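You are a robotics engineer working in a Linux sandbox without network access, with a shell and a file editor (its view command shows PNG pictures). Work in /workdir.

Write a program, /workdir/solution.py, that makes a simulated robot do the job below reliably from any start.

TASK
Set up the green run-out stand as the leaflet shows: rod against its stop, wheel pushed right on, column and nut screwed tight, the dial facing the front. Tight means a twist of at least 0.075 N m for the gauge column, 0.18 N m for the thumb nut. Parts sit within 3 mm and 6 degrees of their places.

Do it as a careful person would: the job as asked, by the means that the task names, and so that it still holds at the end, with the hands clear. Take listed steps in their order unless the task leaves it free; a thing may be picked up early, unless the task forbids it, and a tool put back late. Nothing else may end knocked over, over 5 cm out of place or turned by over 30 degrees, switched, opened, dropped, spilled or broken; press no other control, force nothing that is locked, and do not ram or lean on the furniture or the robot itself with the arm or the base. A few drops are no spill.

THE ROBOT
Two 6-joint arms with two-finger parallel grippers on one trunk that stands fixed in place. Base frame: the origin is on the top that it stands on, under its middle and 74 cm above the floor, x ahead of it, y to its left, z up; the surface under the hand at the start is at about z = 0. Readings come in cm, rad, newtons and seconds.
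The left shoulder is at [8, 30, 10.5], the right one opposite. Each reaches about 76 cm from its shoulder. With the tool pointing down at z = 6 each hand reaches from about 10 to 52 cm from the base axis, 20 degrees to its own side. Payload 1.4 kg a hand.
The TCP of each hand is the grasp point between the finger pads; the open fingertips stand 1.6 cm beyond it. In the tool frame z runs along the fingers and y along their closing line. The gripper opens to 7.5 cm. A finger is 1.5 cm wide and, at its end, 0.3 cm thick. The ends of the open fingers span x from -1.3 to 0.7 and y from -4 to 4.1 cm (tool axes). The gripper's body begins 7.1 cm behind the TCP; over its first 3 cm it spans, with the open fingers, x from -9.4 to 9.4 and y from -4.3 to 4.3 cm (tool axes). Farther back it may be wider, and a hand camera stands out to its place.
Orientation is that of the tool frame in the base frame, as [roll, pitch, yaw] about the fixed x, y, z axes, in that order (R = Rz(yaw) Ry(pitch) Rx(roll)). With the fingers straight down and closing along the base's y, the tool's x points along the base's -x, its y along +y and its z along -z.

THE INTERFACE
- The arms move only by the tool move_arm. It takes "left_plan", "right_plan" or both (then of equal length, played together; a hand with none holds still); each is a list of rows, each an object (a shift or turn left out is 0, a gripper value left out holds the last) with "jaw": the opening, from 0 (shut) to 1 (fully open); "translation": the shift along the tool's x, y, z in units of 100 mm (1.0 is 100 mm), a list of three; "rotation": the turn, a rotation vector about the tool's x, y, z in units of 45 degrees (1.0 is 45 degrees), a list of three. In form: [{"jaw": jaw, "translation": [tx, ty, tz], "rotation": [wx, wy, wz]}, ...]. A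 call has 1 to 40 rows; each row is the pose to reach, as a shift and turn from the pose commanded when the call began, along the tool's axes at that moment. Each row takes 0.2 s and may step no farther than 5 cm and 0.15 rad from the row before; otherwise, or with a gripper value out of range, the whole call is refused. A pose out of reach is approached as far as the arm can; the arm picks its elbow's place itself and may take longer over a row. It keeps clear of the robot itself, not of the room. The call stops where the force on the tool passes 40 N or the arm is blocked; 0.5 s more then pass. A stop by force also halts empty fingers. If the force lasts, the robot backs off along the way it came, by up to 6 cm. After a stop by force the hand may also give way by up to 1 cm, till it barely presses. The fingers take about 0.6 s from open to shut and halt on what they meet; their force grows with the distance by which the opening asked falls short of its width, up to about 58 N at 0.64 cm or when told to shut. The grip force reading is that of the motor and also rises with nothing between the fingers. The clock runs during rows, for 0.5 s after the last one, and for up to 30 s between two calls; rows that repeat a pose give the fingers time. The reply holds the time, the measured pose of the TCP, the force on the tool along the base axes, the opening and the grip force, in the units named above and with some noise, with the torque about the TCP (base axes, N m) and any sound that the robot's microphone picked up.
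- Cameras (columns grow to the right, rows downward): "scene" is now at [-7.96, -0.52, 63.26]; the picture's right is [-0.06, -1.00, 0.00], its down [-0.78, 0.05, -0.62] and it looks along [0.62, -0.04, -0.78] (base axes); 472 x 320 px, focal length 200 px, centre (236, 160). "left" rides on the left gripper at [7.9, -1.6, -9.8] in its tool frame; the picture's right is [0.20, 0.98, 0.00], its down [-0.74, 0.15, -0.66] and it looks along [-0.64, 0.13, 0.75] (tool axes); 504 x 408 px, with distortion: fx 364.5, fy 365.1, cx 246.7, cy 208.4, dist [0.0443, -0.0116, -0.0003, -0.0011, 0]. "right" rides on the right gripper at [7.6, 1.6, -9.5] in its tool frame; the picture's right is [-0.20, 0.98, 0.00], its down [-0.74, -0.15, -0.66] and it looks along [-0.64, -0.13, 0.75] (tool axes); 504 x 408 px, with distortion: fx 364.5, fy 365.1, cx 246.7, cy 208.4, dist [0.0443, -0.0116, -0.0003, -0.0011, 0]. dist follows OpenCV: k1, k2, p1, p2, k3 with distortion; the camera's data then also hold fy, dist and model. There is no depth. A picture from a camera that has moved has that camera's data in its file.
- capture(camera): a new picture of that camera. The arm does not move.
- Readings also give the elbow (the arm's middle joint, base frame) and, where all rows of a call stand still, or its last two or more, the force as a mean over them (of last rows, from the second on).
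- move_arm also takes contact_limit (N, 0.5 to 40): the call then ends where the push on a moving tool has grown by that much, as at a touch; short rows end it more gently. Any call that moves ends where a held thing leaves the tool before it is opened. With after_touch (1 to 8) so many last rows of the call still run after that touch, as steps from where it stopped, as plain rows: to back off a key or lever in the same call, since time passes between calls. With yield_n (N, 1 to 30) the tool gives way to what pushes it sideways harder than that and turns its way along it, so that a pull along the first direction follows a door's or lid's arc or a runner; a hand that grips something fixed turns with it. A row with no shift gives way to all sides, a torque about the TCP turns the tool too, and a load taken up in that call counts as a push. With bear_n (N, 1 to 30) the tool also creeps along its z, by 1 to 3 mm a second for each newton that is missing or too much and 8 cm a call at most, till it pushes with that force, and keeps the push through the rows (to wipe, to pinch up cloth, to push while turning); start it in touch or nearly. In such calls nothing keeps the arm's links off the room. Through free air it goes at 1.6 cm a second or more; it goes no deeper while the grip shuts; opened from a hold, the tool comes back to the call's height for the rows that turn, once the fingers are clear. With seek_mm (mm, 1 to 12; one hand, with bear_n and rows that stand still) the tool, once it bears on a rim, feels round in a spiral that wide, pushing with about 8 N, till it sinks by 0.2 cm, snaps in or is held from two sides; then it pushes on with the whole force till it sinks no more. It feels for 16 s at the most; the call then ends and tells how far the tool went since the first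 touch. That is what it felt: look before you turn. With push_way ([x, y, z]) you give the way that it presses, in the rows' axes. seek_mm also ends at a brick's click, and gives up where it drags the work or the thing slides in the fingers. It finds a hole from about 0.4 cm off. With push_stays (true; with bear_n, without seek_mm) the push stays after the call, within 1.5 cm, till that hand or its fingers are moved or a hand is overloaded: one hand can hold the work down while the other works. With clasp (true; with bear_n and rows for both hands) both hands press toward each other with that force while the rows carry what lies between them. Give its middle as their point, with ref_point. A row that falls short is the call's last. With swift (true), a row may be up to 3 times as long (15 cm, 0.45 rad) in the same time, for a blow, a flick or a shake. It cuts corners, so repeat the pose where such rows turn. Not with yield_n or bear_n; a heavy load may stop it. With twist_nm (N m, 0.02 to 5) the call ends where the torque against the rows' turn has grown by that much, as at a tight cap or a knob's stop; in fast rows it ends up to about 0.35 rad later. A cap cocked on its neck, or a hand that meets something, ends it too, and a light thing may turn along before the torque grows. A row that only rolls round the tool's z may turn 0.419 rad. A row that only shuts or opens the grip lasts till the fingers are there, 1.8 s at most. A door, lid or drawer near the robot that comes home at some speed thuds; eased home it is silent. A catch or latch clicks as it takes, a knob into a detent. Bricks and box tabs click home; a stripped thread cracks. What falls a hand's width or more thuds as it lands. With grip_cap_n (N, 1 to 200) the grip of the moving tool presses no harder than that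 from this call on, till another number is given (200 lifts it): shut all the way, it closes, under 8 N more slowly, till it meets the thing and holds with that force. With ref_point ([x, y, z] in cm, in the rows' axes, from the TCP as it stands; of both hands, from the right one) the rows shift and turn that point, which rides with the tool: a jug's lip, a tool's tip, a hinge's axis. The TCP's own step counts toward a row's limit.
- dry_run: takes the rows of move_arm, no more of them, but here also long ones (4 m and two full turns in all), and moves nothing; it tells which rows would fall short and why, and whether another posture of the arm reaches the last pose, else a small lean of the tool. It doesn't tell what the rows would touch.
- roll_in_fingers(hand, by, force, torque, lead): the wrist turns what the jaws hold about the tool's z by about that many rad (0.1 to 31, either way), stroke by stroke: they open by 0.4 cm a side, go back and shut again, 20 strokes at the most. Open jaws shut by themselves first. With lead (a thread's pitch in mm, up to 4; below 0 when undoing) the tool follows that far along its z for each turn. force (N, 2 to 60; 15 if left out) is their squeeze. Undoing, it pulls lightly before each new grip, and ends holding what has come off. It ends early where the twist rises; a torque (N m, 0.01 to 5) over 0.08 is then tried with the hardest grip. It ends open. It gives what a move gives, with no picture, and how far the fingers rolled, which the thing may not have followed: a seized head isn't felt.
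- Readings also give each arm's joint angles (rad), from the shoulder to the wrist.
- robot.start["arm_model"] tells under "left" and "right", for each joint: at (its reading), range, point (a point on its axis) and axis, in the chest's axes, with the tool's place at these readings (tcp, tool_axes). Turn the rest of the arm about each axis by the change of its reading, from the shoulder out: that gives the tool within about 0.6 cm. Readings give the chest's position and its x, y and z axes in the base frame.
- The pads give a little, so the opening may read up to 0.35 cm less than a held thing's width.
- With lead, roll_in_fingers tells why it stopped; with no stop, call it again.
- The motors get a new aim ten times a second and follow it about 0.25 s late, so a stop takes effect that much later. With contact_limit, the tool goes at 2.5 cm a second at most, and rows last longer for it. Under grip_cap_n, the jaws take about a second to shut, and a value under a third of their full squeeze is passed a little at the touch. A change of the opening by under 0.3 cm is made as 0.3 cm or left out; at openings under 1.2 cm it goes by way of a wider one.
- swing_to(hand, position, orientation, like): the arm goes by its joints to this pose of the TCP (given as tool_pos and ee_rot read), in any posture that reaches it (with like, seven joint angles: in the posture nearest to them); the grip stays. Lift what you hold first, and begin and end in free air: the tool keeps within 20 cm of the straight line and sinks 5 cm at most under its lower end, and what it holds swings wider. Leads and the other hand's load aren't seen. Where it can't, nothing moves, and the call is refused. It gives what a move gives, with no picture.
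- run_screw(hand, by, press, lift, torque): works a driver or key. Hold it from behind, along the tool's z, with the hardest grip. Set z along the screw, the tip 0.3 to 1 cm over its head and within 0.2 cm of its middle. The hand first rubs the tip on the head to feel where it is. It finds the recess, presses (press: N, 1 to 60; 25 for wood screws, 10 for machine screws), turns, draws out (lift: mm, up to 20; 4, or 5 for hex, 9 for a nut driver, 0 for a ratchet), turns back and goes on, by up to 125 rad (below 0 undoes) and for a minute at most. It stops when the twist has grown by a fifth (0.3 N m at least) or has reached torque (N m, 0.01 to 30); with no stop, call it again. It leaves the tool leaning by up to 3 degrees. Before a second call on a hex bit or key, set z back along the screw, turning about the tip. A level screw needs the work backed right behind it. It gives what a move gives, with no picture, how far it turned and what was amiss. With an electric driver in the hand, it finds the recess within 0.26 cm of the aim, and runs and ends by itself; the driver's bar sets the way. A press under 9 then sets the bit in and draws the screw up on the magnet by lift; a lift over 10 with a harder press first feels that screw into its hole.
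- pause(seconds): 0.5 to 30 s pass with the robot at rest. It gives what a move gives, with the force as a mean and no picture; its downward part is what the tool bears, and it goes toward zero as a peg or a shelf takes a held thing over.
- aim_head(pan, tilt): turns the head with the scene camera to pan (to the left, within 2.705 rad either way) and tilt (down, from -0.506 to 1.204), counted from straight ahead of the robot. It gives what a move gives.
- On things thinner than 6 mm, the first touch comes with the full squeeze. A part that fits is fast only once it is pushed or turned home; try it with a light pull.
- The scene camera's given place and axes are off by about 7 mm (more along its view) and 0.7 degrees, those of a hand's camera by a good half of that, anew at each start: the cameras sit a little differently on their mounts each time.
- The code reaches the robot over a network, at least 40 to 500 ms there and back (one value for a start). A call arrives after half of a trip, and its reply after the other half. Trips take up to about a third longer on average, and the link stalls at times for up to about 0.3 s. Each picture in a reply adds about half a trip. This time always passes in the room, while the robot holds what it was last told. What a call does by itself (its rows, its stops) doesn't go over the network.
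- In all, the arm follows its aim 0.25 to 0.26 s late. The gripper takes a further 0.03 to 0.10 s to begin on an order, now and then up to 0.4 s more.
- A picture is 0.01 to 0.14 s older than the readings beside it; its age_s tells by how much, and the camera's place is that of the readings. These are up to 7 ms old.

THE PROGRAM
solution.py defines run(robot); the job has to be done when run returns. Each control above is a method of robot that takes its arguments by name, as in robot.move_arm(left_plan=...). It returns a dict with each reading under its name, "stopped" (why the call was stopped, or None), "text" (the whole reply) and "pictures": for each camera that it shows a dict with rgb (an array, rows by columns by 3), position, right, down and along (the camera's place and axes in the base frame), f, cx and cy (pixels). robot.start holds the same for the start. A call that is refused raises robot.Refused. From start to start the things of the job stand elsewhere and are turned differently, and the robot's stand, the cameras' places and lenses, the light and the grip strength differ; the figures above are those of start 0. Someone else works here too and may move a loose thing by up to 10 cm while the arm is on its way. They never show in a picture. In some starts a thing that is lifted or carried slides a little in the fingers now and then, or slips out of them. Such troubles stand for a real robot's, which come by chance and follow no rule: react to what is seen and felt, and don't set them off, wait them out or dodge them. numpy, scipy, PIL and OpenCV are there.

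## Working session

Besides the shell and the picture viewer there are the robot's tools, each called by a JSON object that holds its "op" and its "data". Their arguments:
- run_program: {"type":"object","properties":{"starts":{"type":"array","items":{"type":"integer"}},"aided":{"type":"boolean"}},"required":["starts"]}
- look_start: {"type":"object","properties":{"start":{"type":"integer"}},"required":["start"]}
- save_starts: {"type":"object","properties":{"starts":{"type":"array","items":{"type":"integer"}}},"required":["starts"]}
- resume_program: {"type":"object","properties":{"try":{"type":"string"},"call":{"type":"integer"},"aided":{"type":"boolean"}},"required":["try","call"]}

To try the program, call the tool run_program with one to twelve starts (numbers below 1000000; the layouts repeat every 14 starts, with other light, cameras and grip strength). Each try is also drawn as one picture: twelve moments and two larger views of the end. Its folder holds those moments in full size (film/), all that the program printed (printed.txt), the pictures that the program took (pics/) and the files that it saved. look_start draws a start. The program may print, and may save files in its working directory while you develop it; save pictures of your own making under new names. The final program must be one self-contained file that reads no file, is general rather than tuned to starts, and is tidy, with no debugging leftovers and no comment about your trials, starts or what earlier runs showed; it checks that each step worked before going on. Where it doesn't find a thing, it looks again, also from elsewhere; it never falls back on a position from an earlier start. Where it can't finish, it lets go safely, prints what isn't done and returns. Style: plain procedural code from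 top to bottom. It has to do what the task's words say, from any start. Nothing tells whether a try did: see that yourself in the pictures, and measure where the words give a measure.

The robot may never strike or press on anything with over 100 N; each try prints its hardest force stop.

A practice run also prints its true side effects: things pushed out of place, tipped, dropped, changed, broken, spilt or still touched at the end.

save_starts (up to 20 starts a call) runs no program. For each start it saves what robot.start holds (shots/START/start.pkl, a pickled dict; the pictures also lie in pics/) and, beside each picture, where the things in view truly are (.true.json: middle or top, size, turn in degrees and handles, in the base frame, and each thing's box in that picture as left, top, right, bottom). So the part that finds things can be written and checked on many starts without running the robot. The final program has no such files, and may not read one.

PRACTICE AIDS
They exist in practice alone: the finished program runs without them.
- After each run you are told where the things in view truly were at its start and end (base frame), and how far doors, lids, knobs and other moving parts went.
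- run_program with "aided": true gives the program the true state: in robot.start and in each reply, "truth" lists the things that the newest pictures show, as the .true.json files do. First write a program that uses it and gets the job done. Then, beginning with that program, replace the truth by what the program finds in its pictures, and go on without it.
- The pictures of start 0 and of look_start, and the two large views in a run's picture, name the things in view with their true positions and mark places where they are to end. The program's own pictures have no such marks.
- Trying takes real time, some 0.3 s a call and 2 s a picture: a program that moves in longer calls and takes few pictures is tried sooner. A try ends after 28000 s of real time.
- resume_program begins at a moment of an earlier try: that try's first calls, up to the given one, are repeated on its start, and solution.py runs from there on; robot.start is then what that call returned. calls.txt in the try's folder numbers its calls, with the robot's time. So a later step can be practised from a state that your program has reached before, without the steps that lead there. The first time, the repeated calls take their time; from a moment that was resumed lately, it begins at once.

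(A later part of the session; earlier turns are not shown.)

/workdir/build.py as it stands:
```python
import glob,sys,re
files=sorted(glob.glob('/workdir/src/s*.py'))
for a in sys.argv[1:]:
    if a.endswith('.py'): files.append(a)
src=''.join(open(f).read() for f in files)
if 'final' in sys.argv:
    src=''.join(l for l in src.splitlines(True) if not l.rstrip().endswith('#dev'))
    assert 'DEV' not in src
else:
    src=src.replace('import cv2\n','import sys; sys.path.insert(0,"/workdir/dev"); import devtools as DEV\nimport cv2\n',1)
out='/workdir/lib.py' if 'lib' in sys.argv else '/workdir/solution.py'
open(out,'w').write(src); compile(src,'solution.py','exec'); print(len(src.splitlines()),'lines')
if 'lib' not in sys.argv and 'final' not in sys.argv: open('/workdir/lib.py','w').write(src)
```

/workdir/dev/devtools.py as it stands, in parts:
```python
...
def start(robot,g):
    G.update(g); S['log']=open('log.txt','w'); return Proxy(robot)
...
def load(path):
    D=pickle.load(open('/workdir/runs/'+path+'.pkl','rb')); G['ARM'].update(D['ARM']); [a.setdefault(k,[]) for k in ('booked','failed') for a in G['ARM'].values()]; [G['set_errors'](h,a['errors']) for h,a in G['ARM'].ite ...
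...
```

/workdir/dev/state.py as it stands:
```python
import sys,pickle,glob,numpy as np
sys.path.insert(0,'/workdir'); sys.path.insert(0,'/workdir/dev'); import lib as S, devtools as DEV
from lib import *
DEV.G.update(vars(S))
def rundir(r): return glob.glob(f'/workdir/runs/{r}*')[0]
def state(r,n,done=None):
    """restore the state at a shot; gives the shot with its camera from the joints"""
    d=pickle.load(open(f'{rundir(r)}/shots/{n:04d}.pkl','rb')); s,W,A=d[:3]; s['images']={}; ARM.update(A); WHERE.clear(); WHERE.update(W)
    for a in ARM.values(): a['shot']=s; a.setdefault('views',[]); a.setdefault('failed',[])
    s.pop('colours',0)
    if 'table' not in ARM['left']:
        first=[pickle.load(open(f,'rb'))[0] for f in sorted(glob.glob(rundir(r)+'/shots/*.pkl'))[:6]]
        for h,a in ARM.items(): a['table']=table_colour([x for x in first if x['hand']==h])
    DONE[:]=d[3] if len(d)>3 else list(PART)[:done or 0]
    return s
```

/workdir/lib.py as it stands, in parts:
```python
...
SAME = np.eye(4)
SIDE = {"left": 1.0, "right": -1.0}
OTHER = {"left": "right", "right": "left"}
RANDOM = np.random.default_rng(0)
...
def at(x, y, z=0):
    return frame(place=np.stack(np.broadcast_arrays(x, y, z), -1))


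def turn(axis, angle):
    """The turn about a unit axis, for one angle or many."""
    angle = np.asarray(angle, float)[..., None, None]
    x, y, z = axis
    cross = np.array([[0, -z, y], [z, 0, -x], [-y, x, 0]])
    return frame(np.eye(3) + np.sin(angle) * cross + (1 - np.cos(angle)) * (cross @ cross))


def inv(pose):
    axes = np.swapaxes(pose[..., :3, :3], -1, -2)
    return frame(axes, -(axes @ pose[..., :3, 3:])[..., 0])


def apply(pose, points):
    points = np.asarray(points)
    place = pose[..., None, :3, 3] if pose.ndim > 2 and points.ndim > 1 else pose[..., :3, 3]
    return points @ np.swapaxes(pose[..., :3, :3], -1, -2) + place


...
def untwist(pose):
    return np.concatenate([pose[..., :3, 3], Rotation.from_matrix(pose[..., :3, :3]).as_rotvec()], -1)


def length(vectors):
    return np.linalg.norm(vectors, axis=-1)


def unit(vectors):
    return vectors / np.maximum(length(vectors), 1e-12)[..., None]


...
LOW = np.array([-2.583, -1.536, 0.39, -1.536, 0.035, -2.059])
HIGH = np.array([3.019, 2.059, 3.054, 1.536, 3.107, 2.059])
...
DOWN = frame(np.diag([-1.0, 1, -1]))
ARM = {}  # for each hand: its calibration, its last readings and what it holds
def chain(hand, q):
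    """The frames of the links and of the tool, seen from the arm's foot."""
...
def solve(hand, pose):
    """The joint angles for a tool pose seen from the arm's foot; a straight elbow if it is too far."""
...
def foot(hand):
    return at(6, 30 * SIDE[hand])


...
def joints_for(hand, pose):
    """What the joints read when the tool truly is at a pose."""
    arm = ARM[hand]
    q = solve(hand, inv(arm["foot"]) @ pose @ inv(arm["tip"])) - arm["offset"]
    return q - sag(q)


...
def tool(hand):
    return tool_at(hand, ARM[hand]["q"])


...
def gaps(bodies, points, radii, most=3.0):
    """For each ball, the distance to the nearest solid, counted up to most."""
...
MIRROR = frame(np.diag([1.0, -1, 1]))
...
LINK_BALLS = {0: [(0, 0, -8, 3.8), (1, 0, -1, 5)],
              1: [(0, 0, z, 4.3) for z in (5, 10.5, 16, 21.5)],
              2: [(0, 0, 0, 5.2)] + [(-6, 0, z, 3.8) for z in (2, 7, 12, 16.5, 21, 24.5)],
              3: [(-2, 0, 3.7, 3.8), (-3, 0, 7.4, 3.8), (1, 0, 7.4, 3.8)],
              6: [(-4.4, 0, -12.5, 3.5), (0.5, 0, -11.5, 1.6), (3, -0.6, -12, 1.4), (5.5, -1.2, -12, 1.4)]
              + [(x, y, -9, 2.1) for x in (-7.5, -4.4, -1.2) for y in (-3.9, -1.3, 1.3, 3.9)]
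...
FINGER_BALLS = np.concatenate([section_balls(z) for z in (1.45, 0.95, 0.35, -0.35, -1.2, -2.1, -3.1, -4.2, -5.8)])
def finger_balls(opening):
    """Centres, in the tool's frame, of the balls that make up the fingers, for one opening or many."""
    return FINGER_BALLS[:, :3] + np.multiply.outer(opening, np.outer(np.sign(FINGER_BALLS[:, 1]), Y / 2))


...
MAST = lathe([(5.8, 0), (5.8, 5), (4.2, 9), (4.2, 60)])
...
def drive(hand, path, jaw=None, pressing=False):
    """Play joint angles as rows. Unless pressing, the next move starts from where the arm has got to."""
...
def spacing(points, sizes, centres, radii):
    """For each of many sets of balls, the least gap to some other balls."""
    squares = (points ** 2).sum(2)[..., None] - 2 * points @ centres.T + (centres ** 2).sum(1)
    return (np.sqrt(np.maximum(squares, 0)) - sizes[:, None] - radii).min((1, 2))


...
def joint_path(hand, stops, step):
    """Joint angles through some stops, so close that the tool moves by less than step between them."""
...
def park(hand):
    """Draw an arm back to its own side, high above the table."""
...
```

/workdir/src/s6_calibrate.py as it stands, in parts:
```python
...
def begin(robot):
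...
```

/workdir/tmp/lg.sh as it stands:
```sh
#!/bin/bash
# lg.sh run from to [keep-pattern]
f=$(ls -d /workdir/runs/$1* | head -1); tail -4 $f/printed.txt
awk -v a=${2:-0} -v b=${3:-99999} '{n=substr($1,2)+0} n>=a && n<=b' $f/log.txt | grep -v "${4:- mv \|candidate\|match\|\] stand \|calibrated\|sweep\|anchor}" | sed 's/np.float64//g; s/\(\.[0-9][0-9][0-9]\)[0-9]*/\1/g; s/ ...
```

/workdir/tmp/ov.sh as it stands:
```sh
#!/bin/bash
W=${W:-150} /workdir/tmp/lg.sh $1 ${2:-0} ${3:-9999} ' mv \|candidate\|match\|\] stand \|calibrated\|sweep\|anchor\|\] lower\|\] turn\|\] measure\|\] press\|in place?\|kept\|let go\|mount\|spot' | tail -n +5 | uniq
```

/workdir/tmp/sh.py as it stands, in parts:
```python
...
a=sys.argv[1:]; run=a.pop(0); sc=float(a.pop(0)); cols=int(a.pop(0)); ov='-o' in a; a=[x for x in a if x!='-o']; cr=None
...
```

View /workdir/tmp/a.png

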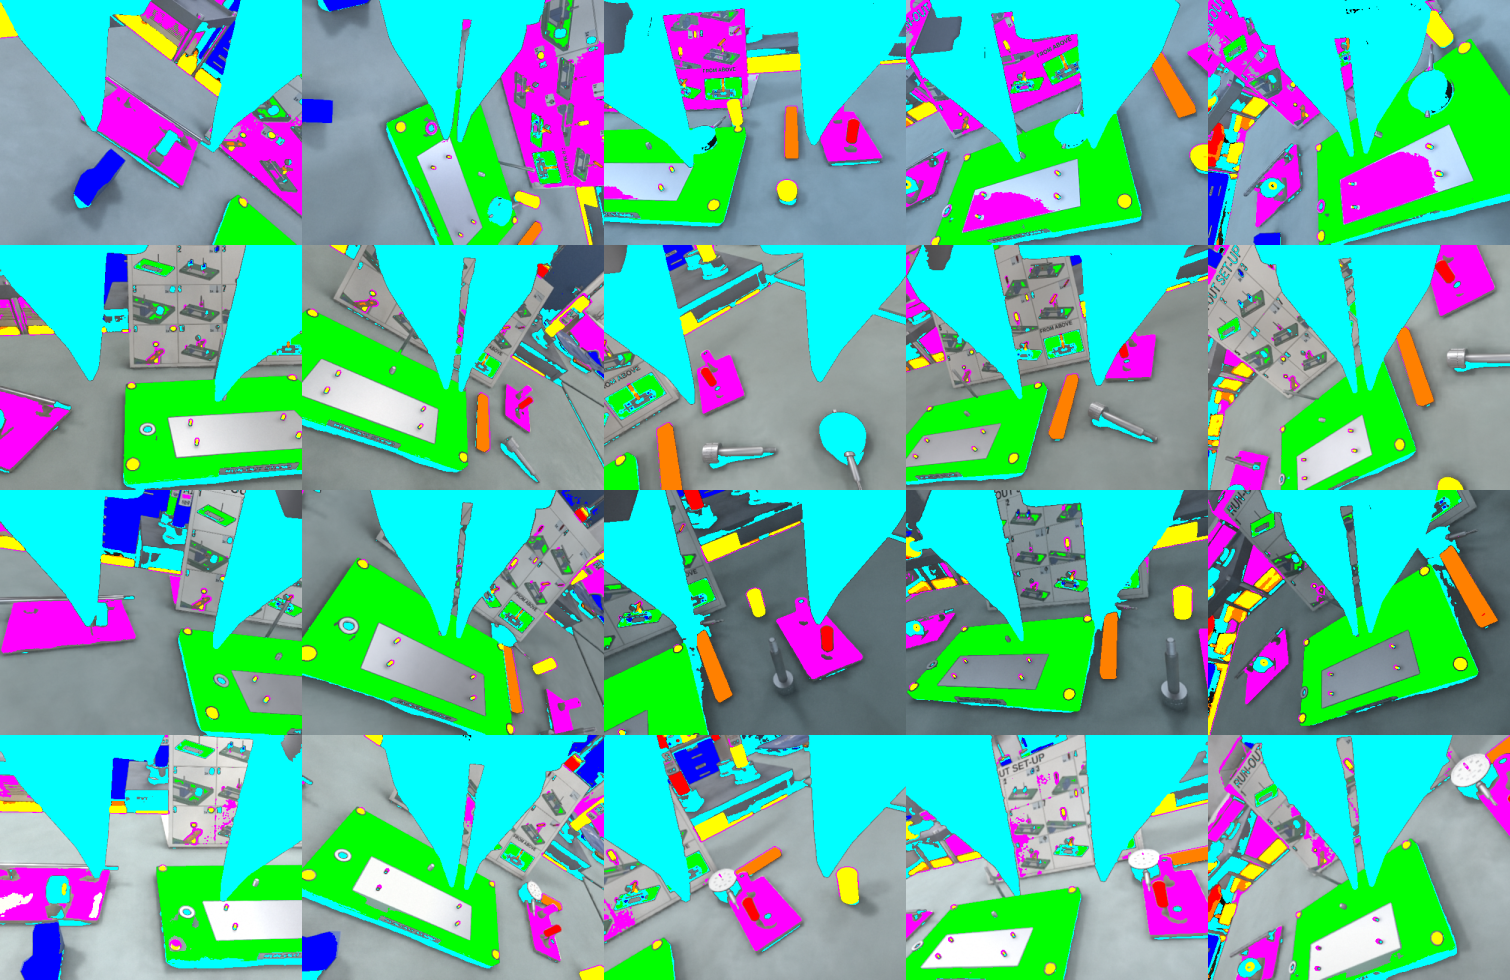

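```bash
cd /workdir; grep -n "kept nut" runs/034_start23/log.txt; W=230 tmp/lg.sh 034_start23 735 790 'anchor\|candidate\|match\|\] turn' | tail -n +5 | head -60
```

```text
1223:[704 1476s cpu150] kept nut
[735 1556s] mv r 4 [-16.95 -19.46 4.8 ] lag [-0. 0.01 0.01] [ 0. -0. -0.] F [ 0.4 -0.3 0.8] T [-0.01 -0.04 0.04] w 2.23 0.1 
[736 1558s] mv r 8 [-15.96 -19.21 8.96] lag [ 0.14 -0.02 0.2 ] [ 0.001 -0.005 0.001] F [-1.5 -0.1 -0.9] T [ 0.03 -0.07 -0.04] w 2.23 0.1 
[737 1564s] mv r 25 [-11.27 -19.75 13.38] lag [ 0.02 0.2 -0.26] [ 0.002 0.01 -0. ] F [ 0.3 -0.8 -0.6] T [0.01 0.03 0.02] w 7.48 0.0 
[739 1570s] mv r 22 [ -9.39 -25.59 12.28] lag [-0.06 -0.18 0.16] [-0.005 -0.003 -0. ] F [ 0.7 -0.4 0.5] T [ 0.01 0.04 -0.02] w 7.48 0.0 
[740 1570s] look dial 0.568 [-16.79 -23.016 2.562 -0.225 1.641 -2.395] ((0.187), (0.030))
[740 1570s] in place? dial 30.309 2.912
[740 1570s] plan dial False [] 14.906 left [-17.753 -18.583 2.138 1.582 2.096 -0.872] [-8.259 32.521 1. -0.504 1.511 0.504]
[741 1586s] mv r 15 [ 0.53 -26.59 31.09] lag [ 0.09 -0.21 0.15] [ 0.003 -0.006 -0.003] F [ 0.1 0.1 -1.2] T [0.01 0. 0.05] w 7.48 0.0 
[742 1592s] mv l 25 [-17.05 -15.62 5.65] lag [-0.38 0.06 -0.18] [ 0.008 -0. -0.006] F [ 0.7 -2. 3. ] T [ 0.03 0.03 -0.02] w 2.2 0.1 
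[743 1592s] stand-off dial 0.597 0.027 0.029 [-16.777 -23.015 2.562 -0.233 1.677 -2.374]
[744 1594s] mv l 3 [-17.06 -15.64 5.41] lag [-0.49 -1.07 -1.3 ] [ 0.004 -0. -0.008] F [-0.3 2.2 -0.8] T [ 0. 0. -0.04] w 2.2 0.0 left hand out of reach, approached as far as the arm can: row 1 (row 1: the arm would meet the robot'
[745 1595s] mv l 3 [-17.06 -15.63 5.41] lag [-0.49 -1.08 -1.3 ] [ 0.004 -0. -0.008] F [-0.4 1.4 1. ] T [-0.01 0.02 0. ] w 2.2 0.1 left hand out of reach, approached as far as the arm can: row 1 (row 1: the arm would meet the robot
[746 1596s] mv l 3 [-17.06 -15.63 5.41] lag [-0.49 -1.08 -1.3 ] [ 0.004 -0. -0.008] F [-0.1 0.7 -0.8] T [ 0.03 -0.02 0. ] w 2.2 0.1 left hand out of reach, approached as far as the arm can: row 1 (row 1: the arm would meet the rob
[747 1597s] mv l 3 [-17.06 -15.63 5.41] lag [-0.49 -1.08 -1.3 ] [ 0.004 -0. -0.008] F [ 0. 1.2 -0.1] T [ 0.02 -0.02 -0.03] w 2.2 0.1 left hand out of reach, approached as far as the arm can: row 1 (row 1: the arm would meet the ro
[747 1597s] trouble the left hand is held back
[748 1598s] mv l 5 [-17.06 -15.63 5.41] lag [0. 0. 0.] [0. 0. 0.] F [-0.5 1.1 1. ] T [ 0. 0.01 -0.05] w 2.2 0.0 
[749 1600s] mv l 4 [-17.06 -15.63 5.41] lag [0. 0. 0.] [0. 0. 0.] F [-0.1 0.7 -0.5] T [ 0.02 -0.01 0.02] w 2.2 0.1 
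[750 1602s] mv l 8 [-16.88 -12.71 8.62] lag [0.12 0.12 0.1 ] [-0.003 -0.002 -0.002] F [ 0.2 -2.2 -0.1] T [-0.03 -0.04 0.05] w 2.2 0.0 
[751 1607s] mv l 21 [ 1.19 33.73 30.41] lag [-0.26 0.01 -0.17] [-0.001 -0.002 0.008] F [-0.3 -0.6 -1.7] T [0.01 0.01 0.02] w 2.2 0.0 
[752 1611s] mv r 15 [-11.49 -19.52 11.69] lag [-0.13 0.25 0.01] [0.002 0.006 0.001] F [-1. 1.7 -0.5] T [ 0.01 -0.02 0.02] w 7.48 0.0 
[754 1617s] mv r 24 [-11.93 -29.41 12.42] lag [-0.04 -0.24 -0.1 ] [-0.002 0.001 0.002] F [ 0. 0. -0.1] T [-0.03 -0.01 -0.02] w 7.48 0.1 
[755 1617s] look dial 0.513 [-16.751 -23.072 2.683 -0.206 1.586 -2.381] ((0.110), (0.073))
[755 1617s] in place? dial 30.311 2.869
[755 1617s] plan dial False [] 16.163 right [-17.757 -19.048 2.163 2.078 -1.56 0.337] [ -9.599 -34.146 2.99 -0.206 1.586 -2.381]
[756 1634s] mv r 18 [-17.34 -16.56 6.14] lag [ 0.06 -0.07 -0.21] [-0.025 0.007 0.001] F [ 0.1 -0.4 0.6] T [0. 0.02 0.02] w 2.17 0.1 
[757 1634s] stand-off dial 0.5 0.074 0.075 [-16.792 -23.056 2.683 -0.23 1.679 -2.377]
[758 1636s] mv r 3 [-17.28 -17.56 4.57] lag [-0.04 0.05 -0.04] [ 0.001 -0.002 -0.003] F [-0.5 -0.4 1. ] T [-0.01 -0.02 0. ] w 2.17 0.1 
[759 1637s] mv r 6 [-17.27 -17.62 4.44] lag [-0.39 -1.38 -2.25] [ 0.001 -0.002 -0.003] F [0.2 0.3 0.1] T [-0.04 0.03 0.03] w 2.17 0.0 right hand out of reach, approached as far as the arm can: row 1 (row 1: the arm would meet the 
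[760 1638s] mv r 5 [-17.27 -17.62 4.45] lag [-0.39 -1.38 -2.26] [ 0.001 -0.002 -0.003] F [-0.4 -0.2 0.9] T [-0.04 -0.02 0.01] w 2.17 0.0 right hand out of reach, approached as far as the arm can: row 1 (row 1: the arm would meet t
[761 1639s] mv r 5 [-17.27 -17.62 4.44] lag [-0.39 -1.38 -2.25] [ 0.001 -0.002 -0.003] F [0.1 0.3 0.2] T [ 0. 0. -0.02] w 2.17 0.1 right hand out of reach, approached as far as the arm can: row 1 (row 1: the arm would meet the rob
[762 1640s] mv r 5 [-17.27 -17.62 4.44] lag [-0.39 -1.38 -2.25] [ 0.001 -0.002 -0.003] F [-0.5 0.7 0.9] T [-0.02 0.01 0.02] w 2.17 0.0 right hand out of reach, approached as far as the arm can: row 1 (row 1: the arm would meet the
[762 1640s] trouble the right hand is held back
[763 1642s] mv r 5 [-17.27 -17.62 4.44] lag [0. 0. 0.] [0. 0. 0.] F [-1. 0.2 2.3] T [-0.01 0.04 0.01] w 2.17 0.1 
[764 1643s] mv r 4 [-17.27 -17.63 4.44] lag [-0. 0.01 -0. ] [0. 0. 0.] F [ 0.2 -0.1 0.8] T [-0.05 -0.04 0. ] w 2.17 0.0 
[765 1646s] mv r 8 [-16.52 -15.32 8.05] lag [-0.2 0.11 0.15] [-0.002 0.002 -0.001] F [ 0.1 -0.7 -0.1] T [0.01 0. 0.03] w 2.17 0.1 
[766 1648s] mv r 8 [-13.84 -15.52 12.22] lag [ 0.08 -0.05 0.04] [ 0.005 -0.011 0.001] F [-0.3 0.7 0.2] T [ 0.02 0.01 -0.02] w 7.48 0.1 
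[768 1654s] mv r 22 [-16.12 -15.47 13.43] lag [-0.07 0.08 -0.14] [ 0.005 0.006 -0.001] F [-0.3 1. -0.1] T [-0.04 0.01 0.03] w 7.48 0.0 
[769 1654s] look dial 0.49 [-16.708 -22.992 2.683 -0.221 1.528 -2.454] ((0.126), (0.116))
[769 1654s] in place? dial 30.25 2.9
[769 1654s] plan dial False [] 17.207 right [-17.542 -18.919 2.044 2.065 -1.65 0.275] [-12.194 -14.215 1. 1.449 1.033 -1.449]
[770 1669s] mv r 24 [-16.6 -15.9 6.31] lag [-0.32 -0.85 -0.38] [-0.05 0.023 0.002] F [ 0.5 -0.1 0.6] T [-0.03 -0.02 -0.01] w 2.2 0.1 right hand out of reach, approached as far as the arm can: row 22 (row 22: the arm would meet the
[771 1669s] stand-off dial 0.473 0.092 0.0 [-16.799 -23.005 2.683 -0.22 1.529 -2.455]
[772 1671s] mv r 3 [-17.24 -17.53 4.63] lag [-0. -0.05 -0.17] [ 0.002 -0.001 -0.006] F [-0.6 -1.9 0.9] T [ 0. 0.05 -0.01] w 2.2 0.1 
[773 1672s] mv r 2 [-17.23 -17.54 4.63] lag [-0.01 -0.04 -0.17] [ 0.002 -0.001 -0.002] F [-0.6 -0.3 0.4] T [-0.02 0.01 -0.02] w 2.2 0.1 
[774 1673s] mv r 2 [-17.27 -17.68 4.47] lag [ 0.02 0.1 -0.01] [ 0.002 -0.002 -0.001] F [0. 0. 1.1] T [-0.04 0.03 -0.01] w 2.2 0.1 
[775 1674s] mv r 5 [-17.27 -17.68 4.47] lag [-0.36 -1.25 -2.43] [ 0.004 -0.002 -0.001] F [0. 0.6 0.3] T [-0.02 0.04 0. ] w 2.2 0.1 right hand out of reach, approached as far as the arm can: row 1 (row 1: the arm would meet the rob
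[776 1675s] mv r 5 [-17.27 -17.68 4.47] lag [-0.36 -1.25 -2.43] [ 0.004 -0.002 -0.001] F [-0.8 -0.3 0.5] T [0. 0.02 0.02] w 2.2 0.0 right hand out of reach, approached as far as the arm can: row 1 (row 1: the arm would meet the ro
[777 1676s] mv r 5 [-17.27 -17.68 4.47] lag [-0.36 -1.25 -2.43] [ 0.004 -0.002 -0.001] F [0. 1.6 0.9] T [-0.03 -0.01 0. ] w 2.2 0.0 right hand out of reach, approached as far as the arm can: row 1 (row 1: the arm would meet the ro
[778 1677s] mv r 5 [-17.27 -17.68 4.47] lag [-0.36 -1.25 -2.43] [ 0.004 -0.002 -0.001] F [0.3 0.7 0.2] T [ 0. 0.01 -0.05] w 2.2 0.0 right hand out of reach, approached as far as the arm can: row 1 (row 1: the arm would meet the ro
[778 1677s] trouble the right hand is held back
[779 1679s] mv r 5 [-17.27 -17.69 4.47] lag [-0. 0.01 -0. ] [0. 0. 0.] F [0.6 1.1 0.4] T [0. 0. 0.] w 2.2 0.1 
[780 1680s] mv r 4 [-17.27 -17.69 4.47] lag [-0. 0.01 -0. ] [0. 0. 0.] F [-0.8 0.4 -0.2] T [ 0. 0.03 -0.02] w 2.2 0.0 
[781 1682s] mv r 8 [-16.48 -15.3 8.35] lag [-0.17 -0.19 0. ] [-0.006 0.001 -0.001] F [-0.9 -2. -0.6] T [ 0.03 -0.04 0. ] w 2.2 0.0 
[782 1688s] mv r 23 [-18.06 -12.92 11.76] lag [ 0.05 0.16 -0.02] [ 0.007 -0.002 -0.002] F [-0.5 0. 0.5] T [-0.02 0.02 0.02] w 7.48 0.1 
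[784 1691s] mv r 10 [-13.47 -17.1 12.35] lag [ 0. -0.06 -0.08] [-0.004 0.001 0.002] F [-0.1 -0.4 0.1] T [0. 0. 0.01] w 7.48 0.0 
[785 1691s] look dial 0.535 [-16.779 -23.095 2.656 -0.238 1.653 -2.414] ((0.070), (0.093))
[785 1691s] in place? dial 30.321 2.935
[785 1691s] plan dial False [] 16.885 right [-17.604 -19.03 2.163 2.04 -1.604 0.321] [-11.638 -39.814 1. 1.847 0.623 -1.847]
[786 1710s] mv r 29 [-16.87 -16.15 6.11] lag [-0.15 -0.49 -0.19] [-0.027 0.01 0.002] F [-0.1 -0.5 0.2] T [ 0.02 -0.03 0.02] w 2.2 0.1 right hand out of reach, approached as far as the arm can: row 28 (row 28: the arm would meet th
[787 1710s] stand-off dial 0.438 0.054 0.039 [-16.716 -23.084 2.656 -0.24 1.672 -2.368]
```

```bash
cd /workdir; export OMP_NUM_THREADS=1 OPENBLAS_NUM_THREADS=1; W=130 tmp/ov.sh 034_start23 704 735; grep -h -o "row [0-9]*: the arm[^)]*)" runs/03[34]*/log.txt | sed 's/row [0-9]*//' | sort | uniq -c; python - <<'EOF'
import pickle,numpy as np
np.set_printoptions(precision=2,suppress=True)
D=pickle.load(open('/workdir/runs/034_start23/nut.pkl','rb')); print([ (h,a['base'][:3,3],a['foot'][:3,3]) for h,a in D['ARM'].items()])
EOF
python tmp/sh.py 034_start23 1 3 -o 707-740 743 757
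```

```text
[704 1476s] look nut 0.747 [ 6.989 -0.026 10.785 0.005 -0.011 1.572] ((0.054), (0.019))
[708 1483s] look dial 0.47 [-16.759 -23.026 2.768 -0.313 1.961 -2.149] ((0.228), (0.262))
[708 1483s] search dial 14 0.635 [-16.681 -23.059 2.84 -0.211 1.602 -2.404]
[712 1498s] look dial 0.573 [-16.73 -23.015 2.795 -0.209 1.599 -2.395] ((0.081), (0.009))
[712 1498s] plan dial False [] 15.235 right [-17.56 -19.452 2.239 2.27 -1.857 -0.234] [ -9.308 -22.2 2.964 -0.209 1.599 -2.395]
[714 1507s] stand-off dial 0.531 0.058 0.062 [-16.748 -23.068 2.795 -0.231 1.678 -2.376]
[719 1512s] trouble the right hand is held back
[726 1528s] look dial 0.503 [-16.697 -23.017 2.713 -0.207 1.621 -2.384] ((0.131), (0.047))
[726 1528s] plan dial False [] 15.237 right [-17.513 -19.451 2.239 2.267 -1.861 -0.234] [-11.795 -38.516 1. -1.114 1.267 1.114]
[728 1547s] stand-off dial 0.429 0.142 0.049 [-16.825 -23.089 2.713 -0.227 1.681 -2.379]
[733 1553s] trouble the right hand is held back
      2 : the arm would meet the robot's body; short by 0.3 cm and 0.0 rad)
      1 : the arm would meet the robot's body; short by 0.3 cm and 0.017 rad)
      4 : the arm would meet the robot's body; short by 0.4 cm and 0.0 rad)
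      5 : the arm would meet the robot's body; short by 0.4 cm and 0.017 rad)
     13 : the arm would meet the robot's body; short by 0.5 cm and 0.0 rad)
      1 : the arm would meet the robot's body; short by 0.5 cm and 0.017 rad)
     12 : the arm would meet the robot's body; short by 0.6 cm and 0.0 rad)
      3 : the arm would meet the robot's body; short by 0.6 cm and 0.035 rad)
     18 : the arm would meet the robot's body; short by 0.7 cm and 0.0 rad)
      1 : the arm would meet the robot's body; short by 0.7 cm and 0.017 rad)
      7 : the arm would meet the robot's body; short by 0.8 cm and 0.0 rad)
      2 : the arm would meet the robot's body; short by 0.8 cm and 0.017 rad)
      8 : the arm would meet the robot's body; short by 0.9 cm and 0.0 rad)
      2 : the arm would meet the robot's body; short by 0.9 cm and 0.017 rad)
      1 : the arm would meet the robot's body; short by 1.0 cm and 0.0 rad)
      3 : the arm would meet the robot's body; short by 1.4 cm and 0.035 rad)
[('left', array([-24.03,  33.85,   0.  ]), array([-22.51,  32.95,  -0.17])), ('right', array([-24.  , -27.03,   0.  ]), array([-24.29, -26.29,  -0.01]))]
[708, 710, 712, 714, 724, 726, 728, 738, 740, 743, 757]
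```

View /workdir/tmp/a.png

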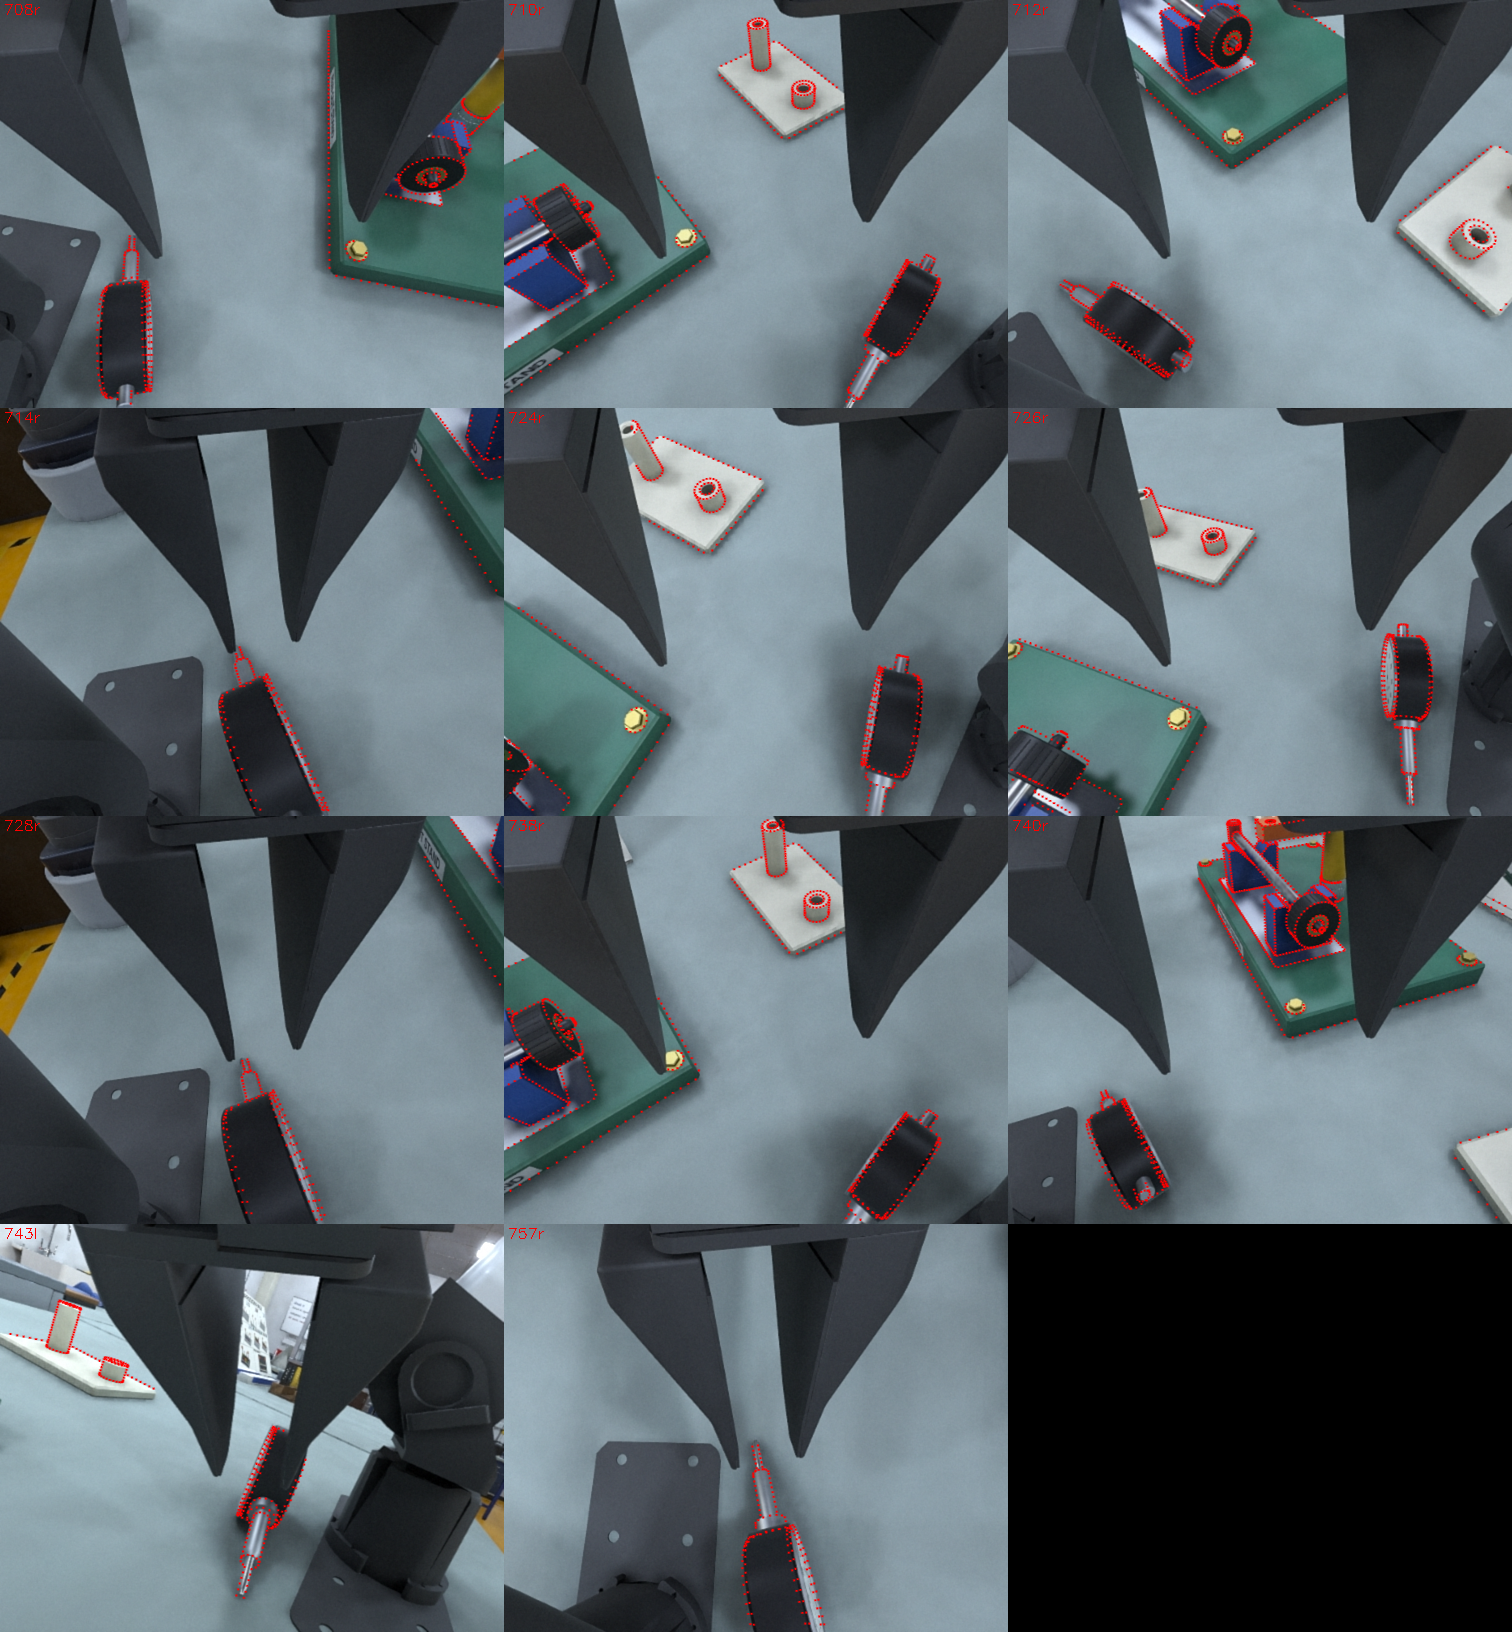

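```bash
cd /workdir; cat > dev/main_k.py <<'EOF'


def run(robot):
    import pickle, time
    robot = DEV.start(robot, globals())
    begin(robot)
    for hand, arm in ARM.items():
        up = np.array([arm["q"][0], 0.0, 1.3, 1.5, np.pi / 2, 0])
        drive(hand, list(joint_path(hand, [arm["q"], arm["q"] - (0, 0.25, 0, 0, 0, 0), up], 4.0)))
        park(hand)
    hand = "right"
    drive(hand, [ARM[hand]["aim"]] * 4, jaw=2.2, pressing=True)
    now = foot(hand) @ chain(hand, ARM[hand]["aim"])[-1]
    def probe(poses):
        steps = untwist(inv(now) @ np.array(poses))
        rows = [{"translation": (s[:3] / 10).tolist(), "rotation": (s[3:] / (np.pi / 4)).tolist()} for s in steps]
        t = time.time(); r = robot.dry_run(**{hand + "_plan": rows}); return r, time.time() - t
    for x, y in ((12.5, -19.5), (14.5, -19.5), (13, -25)):
        yaw = np.arctan2(y + 30, x - 6)
        R = turn(Z, yaw) @ turn(Y, 0.35) @ DOWN
        r, t = probe([at(x, y, z) @ R for z in (12, 8, 6, 5, 4, 3, 2)])
        print(t, {k: v for k, v in r.items() if k != "pictures"})
EOF
python build.py dev/main_k.py
```

```text
2082 lines
```

{"op": "run_program", "data": {"starts": [23]}}

```text
start 23: the program ran to its end; ended at 10 s after 8 calls; force stops 0; side effects: none; picture: runs/036_start23/film.png
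truly, at the start (base frame, cm): test rod middle [49.6, 31.2, 3.2], turned -98.0 degrees; turning wheel middle [42.4, 28.2, 4.2], turned -98.0 degrees; height sleeve middle [46.7, -35.4, 2.5], turned 180.0 degrees; gauge board middle [36.7, -36.0, 2.8], turned -94.0 degrees; cradle board middle [46.2, 31.7, 1.6], turned -98.0 degrees; leaflet middle [62.7, -4.2, 13.3], turned -90.0 degrees
truly, at the end (base frame, cm): test rod middle [49.6, 31.2, 3.2], turned -98.0 degrees; turning wheel middle [42.4, 28.2, 4.2], turned -98.0 degrees; cradle board middle [46.2, 31.7, 1.6], turned -98.0 degrees
0.18939614295959473 {'stopped': None, 'text': 'right hand would fall short: row 1 (row 1: joint 4 at its end (1 is at the shoulder); short by 15.7 cm and 0.803 rad; another posture of the arm reaches the last pose)', 'right hand would fall short': 'row 1 (row 1: joint 4 at its end (1 is at the shoulder); short by 15.7 cm and 0.803 rad; another posture of the arm reaches the last pose)'}
0.18130922317504883 {'stopped': None, 'text': 'right hand would fall short: row 1 (row 1: joint 4 at its end (1 is at the shoulder); short by 13.4 cm and 0.681 rad; another posture of the arm reaches the last pose)', 'right hand would fall short': 'row 1 (row 1: joint 4 at its end (1 is at the shoulder); short by 13.4 cm and 0.681 rad; another posture of the arm reaches the last pose)'}
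0.202484130859375 {'stopped': None, 'text': 'right hand would fall short: row 1, 2, 3, 4, 5, 6, 7 (row 1: joint 4 at its end (1 is at the shoulder); short by 15.6 cm and 0.733 rad; no clear posture reaches the last pose from here; it does with the tool turned by [-0.401, -0.279, 0.175] rad about the base axes)', 'right hand would fall short': 'row 1, 2, 3, 4, 5, 6, 7 (row 1: joint 4 at its end (1 is at the shoulder); short by 15.6 cm and 0.733 rad; no clear posture reaches the last pose from here; it does with the tool turned by [-0.401, -0.279, 0.175] rad about the base axes)'}
```

```bash
cd /workdir/dev; export OMP_NUM_THREADS=1 OPENBLAS_NUM_THREADS=1; cat > sc.py <<'EOF'
from state import *
import re,os
names=[f'L{i}.{k}' for i,b in LINK_BALLS.items() for k in range(len(b))]+['F']*len(FINGER_BALLS)
def nominal(hand,q,op):
    links=[foot(hand)@l for l in chain(hand,q)]; T=links[6]; links[6]=T@(SAME if hand=='left' else MIRROR)
    c=np.concatenate([apply(links[i],np.array(b)[:,:3]) for i,b in LINK_BALLS.items()]+[apply(T,finger_balls(op))]); r=np.concatenate([np.array(b)[:,3] for b in LINK_BALLS.values()]+[FINGER_BALLS[:,3]]); return c,r
seen=set()
for f in sorted(glob.glob('/workdir/runs/03[34]_*/log.txt')):
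    run=f.split('/')[3]; ns=sorted(int(os.path.basename(x)[:4]) for x in glob.glob(f'/workdir/runs/{run}/shots/*.pkl'))
    for l in open(f):
        if "robot's body" in l and 'row 1:' in l:
            n=int(l[1:].split()[0]); h={'l':'left','r':'right'}[l.split(' mv ')[1][0]]; p=np.array(re.search(r'mv . \d+ \[([^\]]*)\]',l).group(1).split(),float); m=max(k for k in ns if k<=n)
            if (run,m) in seen: continue
            seen.add((run,m)); s=state(run,m); T=tool(h); T[:3,3]=p; q=joints_for(h,T); op=ARM[h]['opening']
            c,r=nominal(h,q,op); D=length(c[13:,None]-c[None,:6])-r[13:,None]-r[None,:6]; i,j=np.unravel_index(D.argmin(),D.shape)
            mast=gaps(MAST,c[6:],r[6:],30); co,ro=nominal(OTHER[h],ARM[OTHER[h]]['q'],2); Do=length(c[6:,None]-co[None])-r[6:,None]-ro[None]; a,b=np.unravel_index(Do.argmin(),Do.shape)
            print(run[4:],n,h[0],'q',q.round(2),'tcp',(foot(h)@chain(h,q)[-1])[:3,3].round(1),'own',names[13+i],names[j],D.min().round(1),'mast',names[6+mast.argmin()],mast.min().round(1),'other',names[6+a],names[b],Do.min().round(1))
EOF
python sc.py
```

```text
start19 138 l q [-0.26 -0.49  2.47  1.29  1.25 -1.86] tcp [18.5 32.   5. ] own F L0.1 1.2 mast L2.0 18 other L2.0 L2.0 46.9
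start19 151 l q [-0.37 -0.51  2.46  1.21  1.58  1.18] tcp [18.5 30.6  6. ] own F L0.1 1.2 mast L2.0 17 other L2.0 L2.0 45.7
start19 164 l q [ 0.46 -0.44  2.51  1.18  1.72 -1.13] tcp [18.6 31.   5.1] own F L0.1 1.0 mast L6.4 18 other L2.6 L6.12 45.1
start17 140 r q [ 1.36  0.62  1.31  0.69  1.27 -0.53] tcp [13.9 20.4  6.4] own L3.2 L1.3 23.2 mast L2.2 4 other F L1.0 2.8
start17 793 r q [-1.57 -0.51  2.6   1.11  1.15  1.15] tcp [ 16.4 -40.3   5.7] own L6.11 L0.1 1.2 mast L2.0 10 other L2.0 L2.0 39.1
start22 106 l q [-1.15  0.08  2.43  1.25  1.21  0.46] tcp [16.1 33.5  4.8] own F L0.1 1.0 mast L2.0 25 other L2.0 L2.0 54.0
start23 716 r q [ 0.84 -0.32  2.42  1.26  1.39 -0.84] tcp [ 12.5 -23.    5.2] own L6.16 L1.0 1.8 mast L6.4 11 other L3.0 L6.16 38.6
start23 730 r q [ 0.83 -0.34  2.44  1.27  1.38 -0.9 ] tcp [ 12.5 -23.3   5.2] own F L0.1 1.9 mast L6.4 11 other L3.0 L6.16 39.1
start23 744 l q [1.36 0.42 1.72 0.21 1.3  0.15] tcp [ 11.5 -20.    7.1] own L3.0 L1.3 22.2 mast L6.16 2 other F L0.1 4.3
start23 759 r q [ 1.21  0.12  2.27  1.33  1.6  -0.57] tcp [ 12.2 -21.7   4.9] own L6.16 L1.1 1.5 mast L3.1 6 other L2.6 L6.16 28.9
start23 775 r q [ 1.17  0.04  2.3   1.3   1.58 -0.56] tcp [ 12.2 -21.7   4.9] own L6.16 L1.1 1.2 mast L6.4 6 other L2.6 L6.16 30.1
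start23 789 r q [ 1.19  0.12  2.25  1.35  1.59 -0.55] tcp [ 12.2 -21.5   5.3] own L6.16 L1.1 1.2 mast L6.4 6 other L2.6 L6.16 28.6
start23 809 r q [ 0.83 -0.32  2.44  1.25  1.37 -0.9 ] tcp [ 12.5 -23.1   4.8] own F L0.1 2.1 mast L6.4 11 other L3.0 L6.16 38.9
start23 822 l q [1.37 0.36 1.84 0.08 1.32 0.16] tcp [ 11.1 -19.5   7.1] own L3.0 L1.3 21.7 mast L6.16 1 other F L0.1 4.6
start23 837 l q [1.37 0.4  1.72 0.22 1.32 0.17] tcp [ 11.  -20.    7.5] own L3.0 L1.3 22.2 mast L6.16 2 other F L0.1 4.1
start23 853 r q [ 0.82 -0.33  2.44  1.26  1.37 -0.9 ] tcp [ 12.5 -23.2   5. ] own F L0.1 2.1 mast L6.4 11 other L3.0 L6.16 39.2
start23 867 r q [ 1.22  0.12  2.25  1.36  1.6  -0.56] tcp [ 12.2 -21.4   5.5] own L6.16 L1.1 1.3 mast L6.4 5 other L2.6 L6.16 28.4
start23 884 l q [1.36 0.41 1.72 0.22 1.29 0.14] tcp [ 11.2 -19.8   7.1] own L3.0 L1.3 22.2 mast L6.16 2 other F L0.1 4.3
```

```bash
cd /workdir; cat > dev/main_k.py <<'EOF'


def nominal(hand,q,op):
    links=[foot(hand)@l for l in chain(hand,q)]; T=links[6]; links[6]=T@(SAME if hand=='left' else MIRROR)
    c=np.concatenate([apply(links[i],np.array(b)[:,:3]) for i,b in LINK_BALLS.items()]+[apply(T,finger_balls(op))],-2); r=np.concatenate([np.array(b)[:,3] for b in LINK_BALLS.values()]+[FINGER_BALLS[:,3]]); return c,r


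def three(hand,q,op):
    c,r=nominal(hand,q,op); co,ro=nominal(OTHER[hand],ARM[OTHER[hand]]['q'],7.5)
    own=(length(c[:,13:,None]-c[:,None,:6])-r[13:,None]-r[:6]).min((1,2))
    return np.c_[own,gaps(MAST,c[:,6:],r[6:],30).min(1),spacing(c[:,6:],r[6:],co,ro)]


def run(robot):
    import pickle, time, re
    robot = DEV.start(robot, globals())
    begin(robot)
    for hand, arm in ARM.items():
        up = np.array([arm["q"][0], 0.0, 1.3, 1.5, np.pi / 2, 0])
        drive(hand, list(joint_path(hand, [arm["q"], arm["q"] - (0, 0.25, 0, 0, 0, 0), up], 4.0)))
        park(hand)
    out = []
    for hand, side in SIDE.items():
      for op in (2.2, 5.0):
        drive(hand, [ARM[hand]["aim"]] * 4, jaw=op, pressing=True)
        q0 = ARM[hand]["aim"]; now = chain(hand, q0)[-1]
        for what, count in ((0, 130), (1, 50), (2, 30)):
            n = 40000
            centre = [(6, 30 * side), (0, 0), (6, -30 * side)][what]
            a, rad, z = RANDOM.uniform((-1.6, 5, 1), (1.6, (15, 22, 16)[what], 9), (n, 3)).T
            P = np.c_[centre[0] + rad * np.cos(a), centre[1] + rad * np.sin(a), z]
            way = P - (6, 30 * side, 0)
            swing, lean, pitch, spin = RANDOM.uniform((-1.2, -0.6, -0.9, -np.pi), (1.2, 0.6, 1.0, np.pi), (n, 4)).T
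            poses = at(*P.T) @ turn(Z, np.arctan2(way[:, 1], way[:, 0]) + swing) @ turn(X, lean) @ turn(Y, -pitch) @ DOWN @ turn(Z, spin)
            Q = solve(hand, inv(foot(hand)) @ poses); Q = Q[np.minimum(Q - LOW, HIGH - Q).min(1) > 0.05][:3000]
            G = three(hand, Q, op); Q = Q[(G[:, what] < 0.3) & (G[:, what] > -1.5) & (np.delete(G, what, 1).min(1) > 5)]
            done = 0
            for q in Q:
                if done >= count: break
                grad = (three(hand, q + 0.02 * np.eye(6), op)[:, what] - three(hand, q[None], op)[0, what]) * (1, 1, 1, 0.3, 0.3, 0.3)
                line_ = q + np.linspace(0.45, 0, 60)[:, None] * unit(grad); line_ = line_[np.minimum(line_ - LOW, HIGH - line_).min(1) > 0.02]
                g = three(hand, line_, op)[:, what]
                if g.max() < 5: continue
                first = line_[np.nonzero(g >= 5)[0][-1]]
                high = np.r_[first[0], q0[1:5], first[5]]
                lead = np.r_[np.linspace(q0, high, 6)[1:], np.linspace(high, first, 8)[1:]]
                if three(hand, lead, op).min() < 3.5: continue
                path = np.r_[lead, np.linspace(first, q, 29)[1:]]
                steps = untwist(inv(now) @ chain(hand, path)[-1])
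                rows = [{"translation": (s[:3] / 10).tolist(), "rotation": (s[3:] / (np.pi / 4)).tolist()} for s in steps]
                try: text = robot.dry_run(**{hand + "_plan": rows})["text"]
                except robot.Refused as e: text = str(e)
                out.append((hand, op, what, path, text, ARM[OTHER[hand]]["q"])); done += 1
    pickle.dump(out, open("guard.pkl", "wb")); print(len(out))
EOF
python build.py dev/main_k.py
```

```text
2114 lines
```

{"op": "run_program", "data": {"starts": [23,4], "aided": true}}

```text
start 23: the program ran to its end; ended at 220 s after 727 calls; force stops 0; side effects: none; picture: runs/037_start23/film.png
truly, at the start (base frame, cm): test rod middle [49.6, 31.2, 3.2], turned -98.0 degrees; turning wheel middle [42.4, 28.2, 4.2], turned -98.0 degrees; height sleeve middle [46.7, -35.4, 2.5], turned 180.0 degrees; gauge board middle [36.7, -36.0, 2.8], turned -94.0 degrees; cradle board middle [46.2, 31.7, 1.6], turned -98.0 degrees; leaflet middle [62.7, -4.2, 13.3], turned -90.0 degrees
truly, at the end (base frame, cm): test rod middle [49.6, 31.2, 3.2], turned -98.0 degrees; turning wheel middle [42.4, 28.2, 4.2], turned -98.0 degrees; cradle board middle [46.2, 31.7, 1.6], turned -98.0 degrees
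719

start 4: the program ran to its end; ended at 149 s after 727 calls; force stops 0; side effects: none; picture: runs/037_start4/film.png
truly, at the start (base frame, cm): test rod middle [47.4, 11.9, 3.2], turned -101.0 degrees; leaflet middle [56.4, -28.6, 13.3], turned -88.0 degrees; cradle board middle [44.0, 12.5, 1.6], turned -101.0 degrees
truly, at the end (base frame, cm): test rod middle [47.4, 11.9, 3.2], turned -101.0 degrees; leaflet middle [56.4, -28.6, 13.3], turned -88.0 degrees; cradle board middle [44.0, 12.5, 1.6], turned -101.0 degrees; gauge board middle [43.0, -58.7, 2.8], turned -109.0 degrees
719
```

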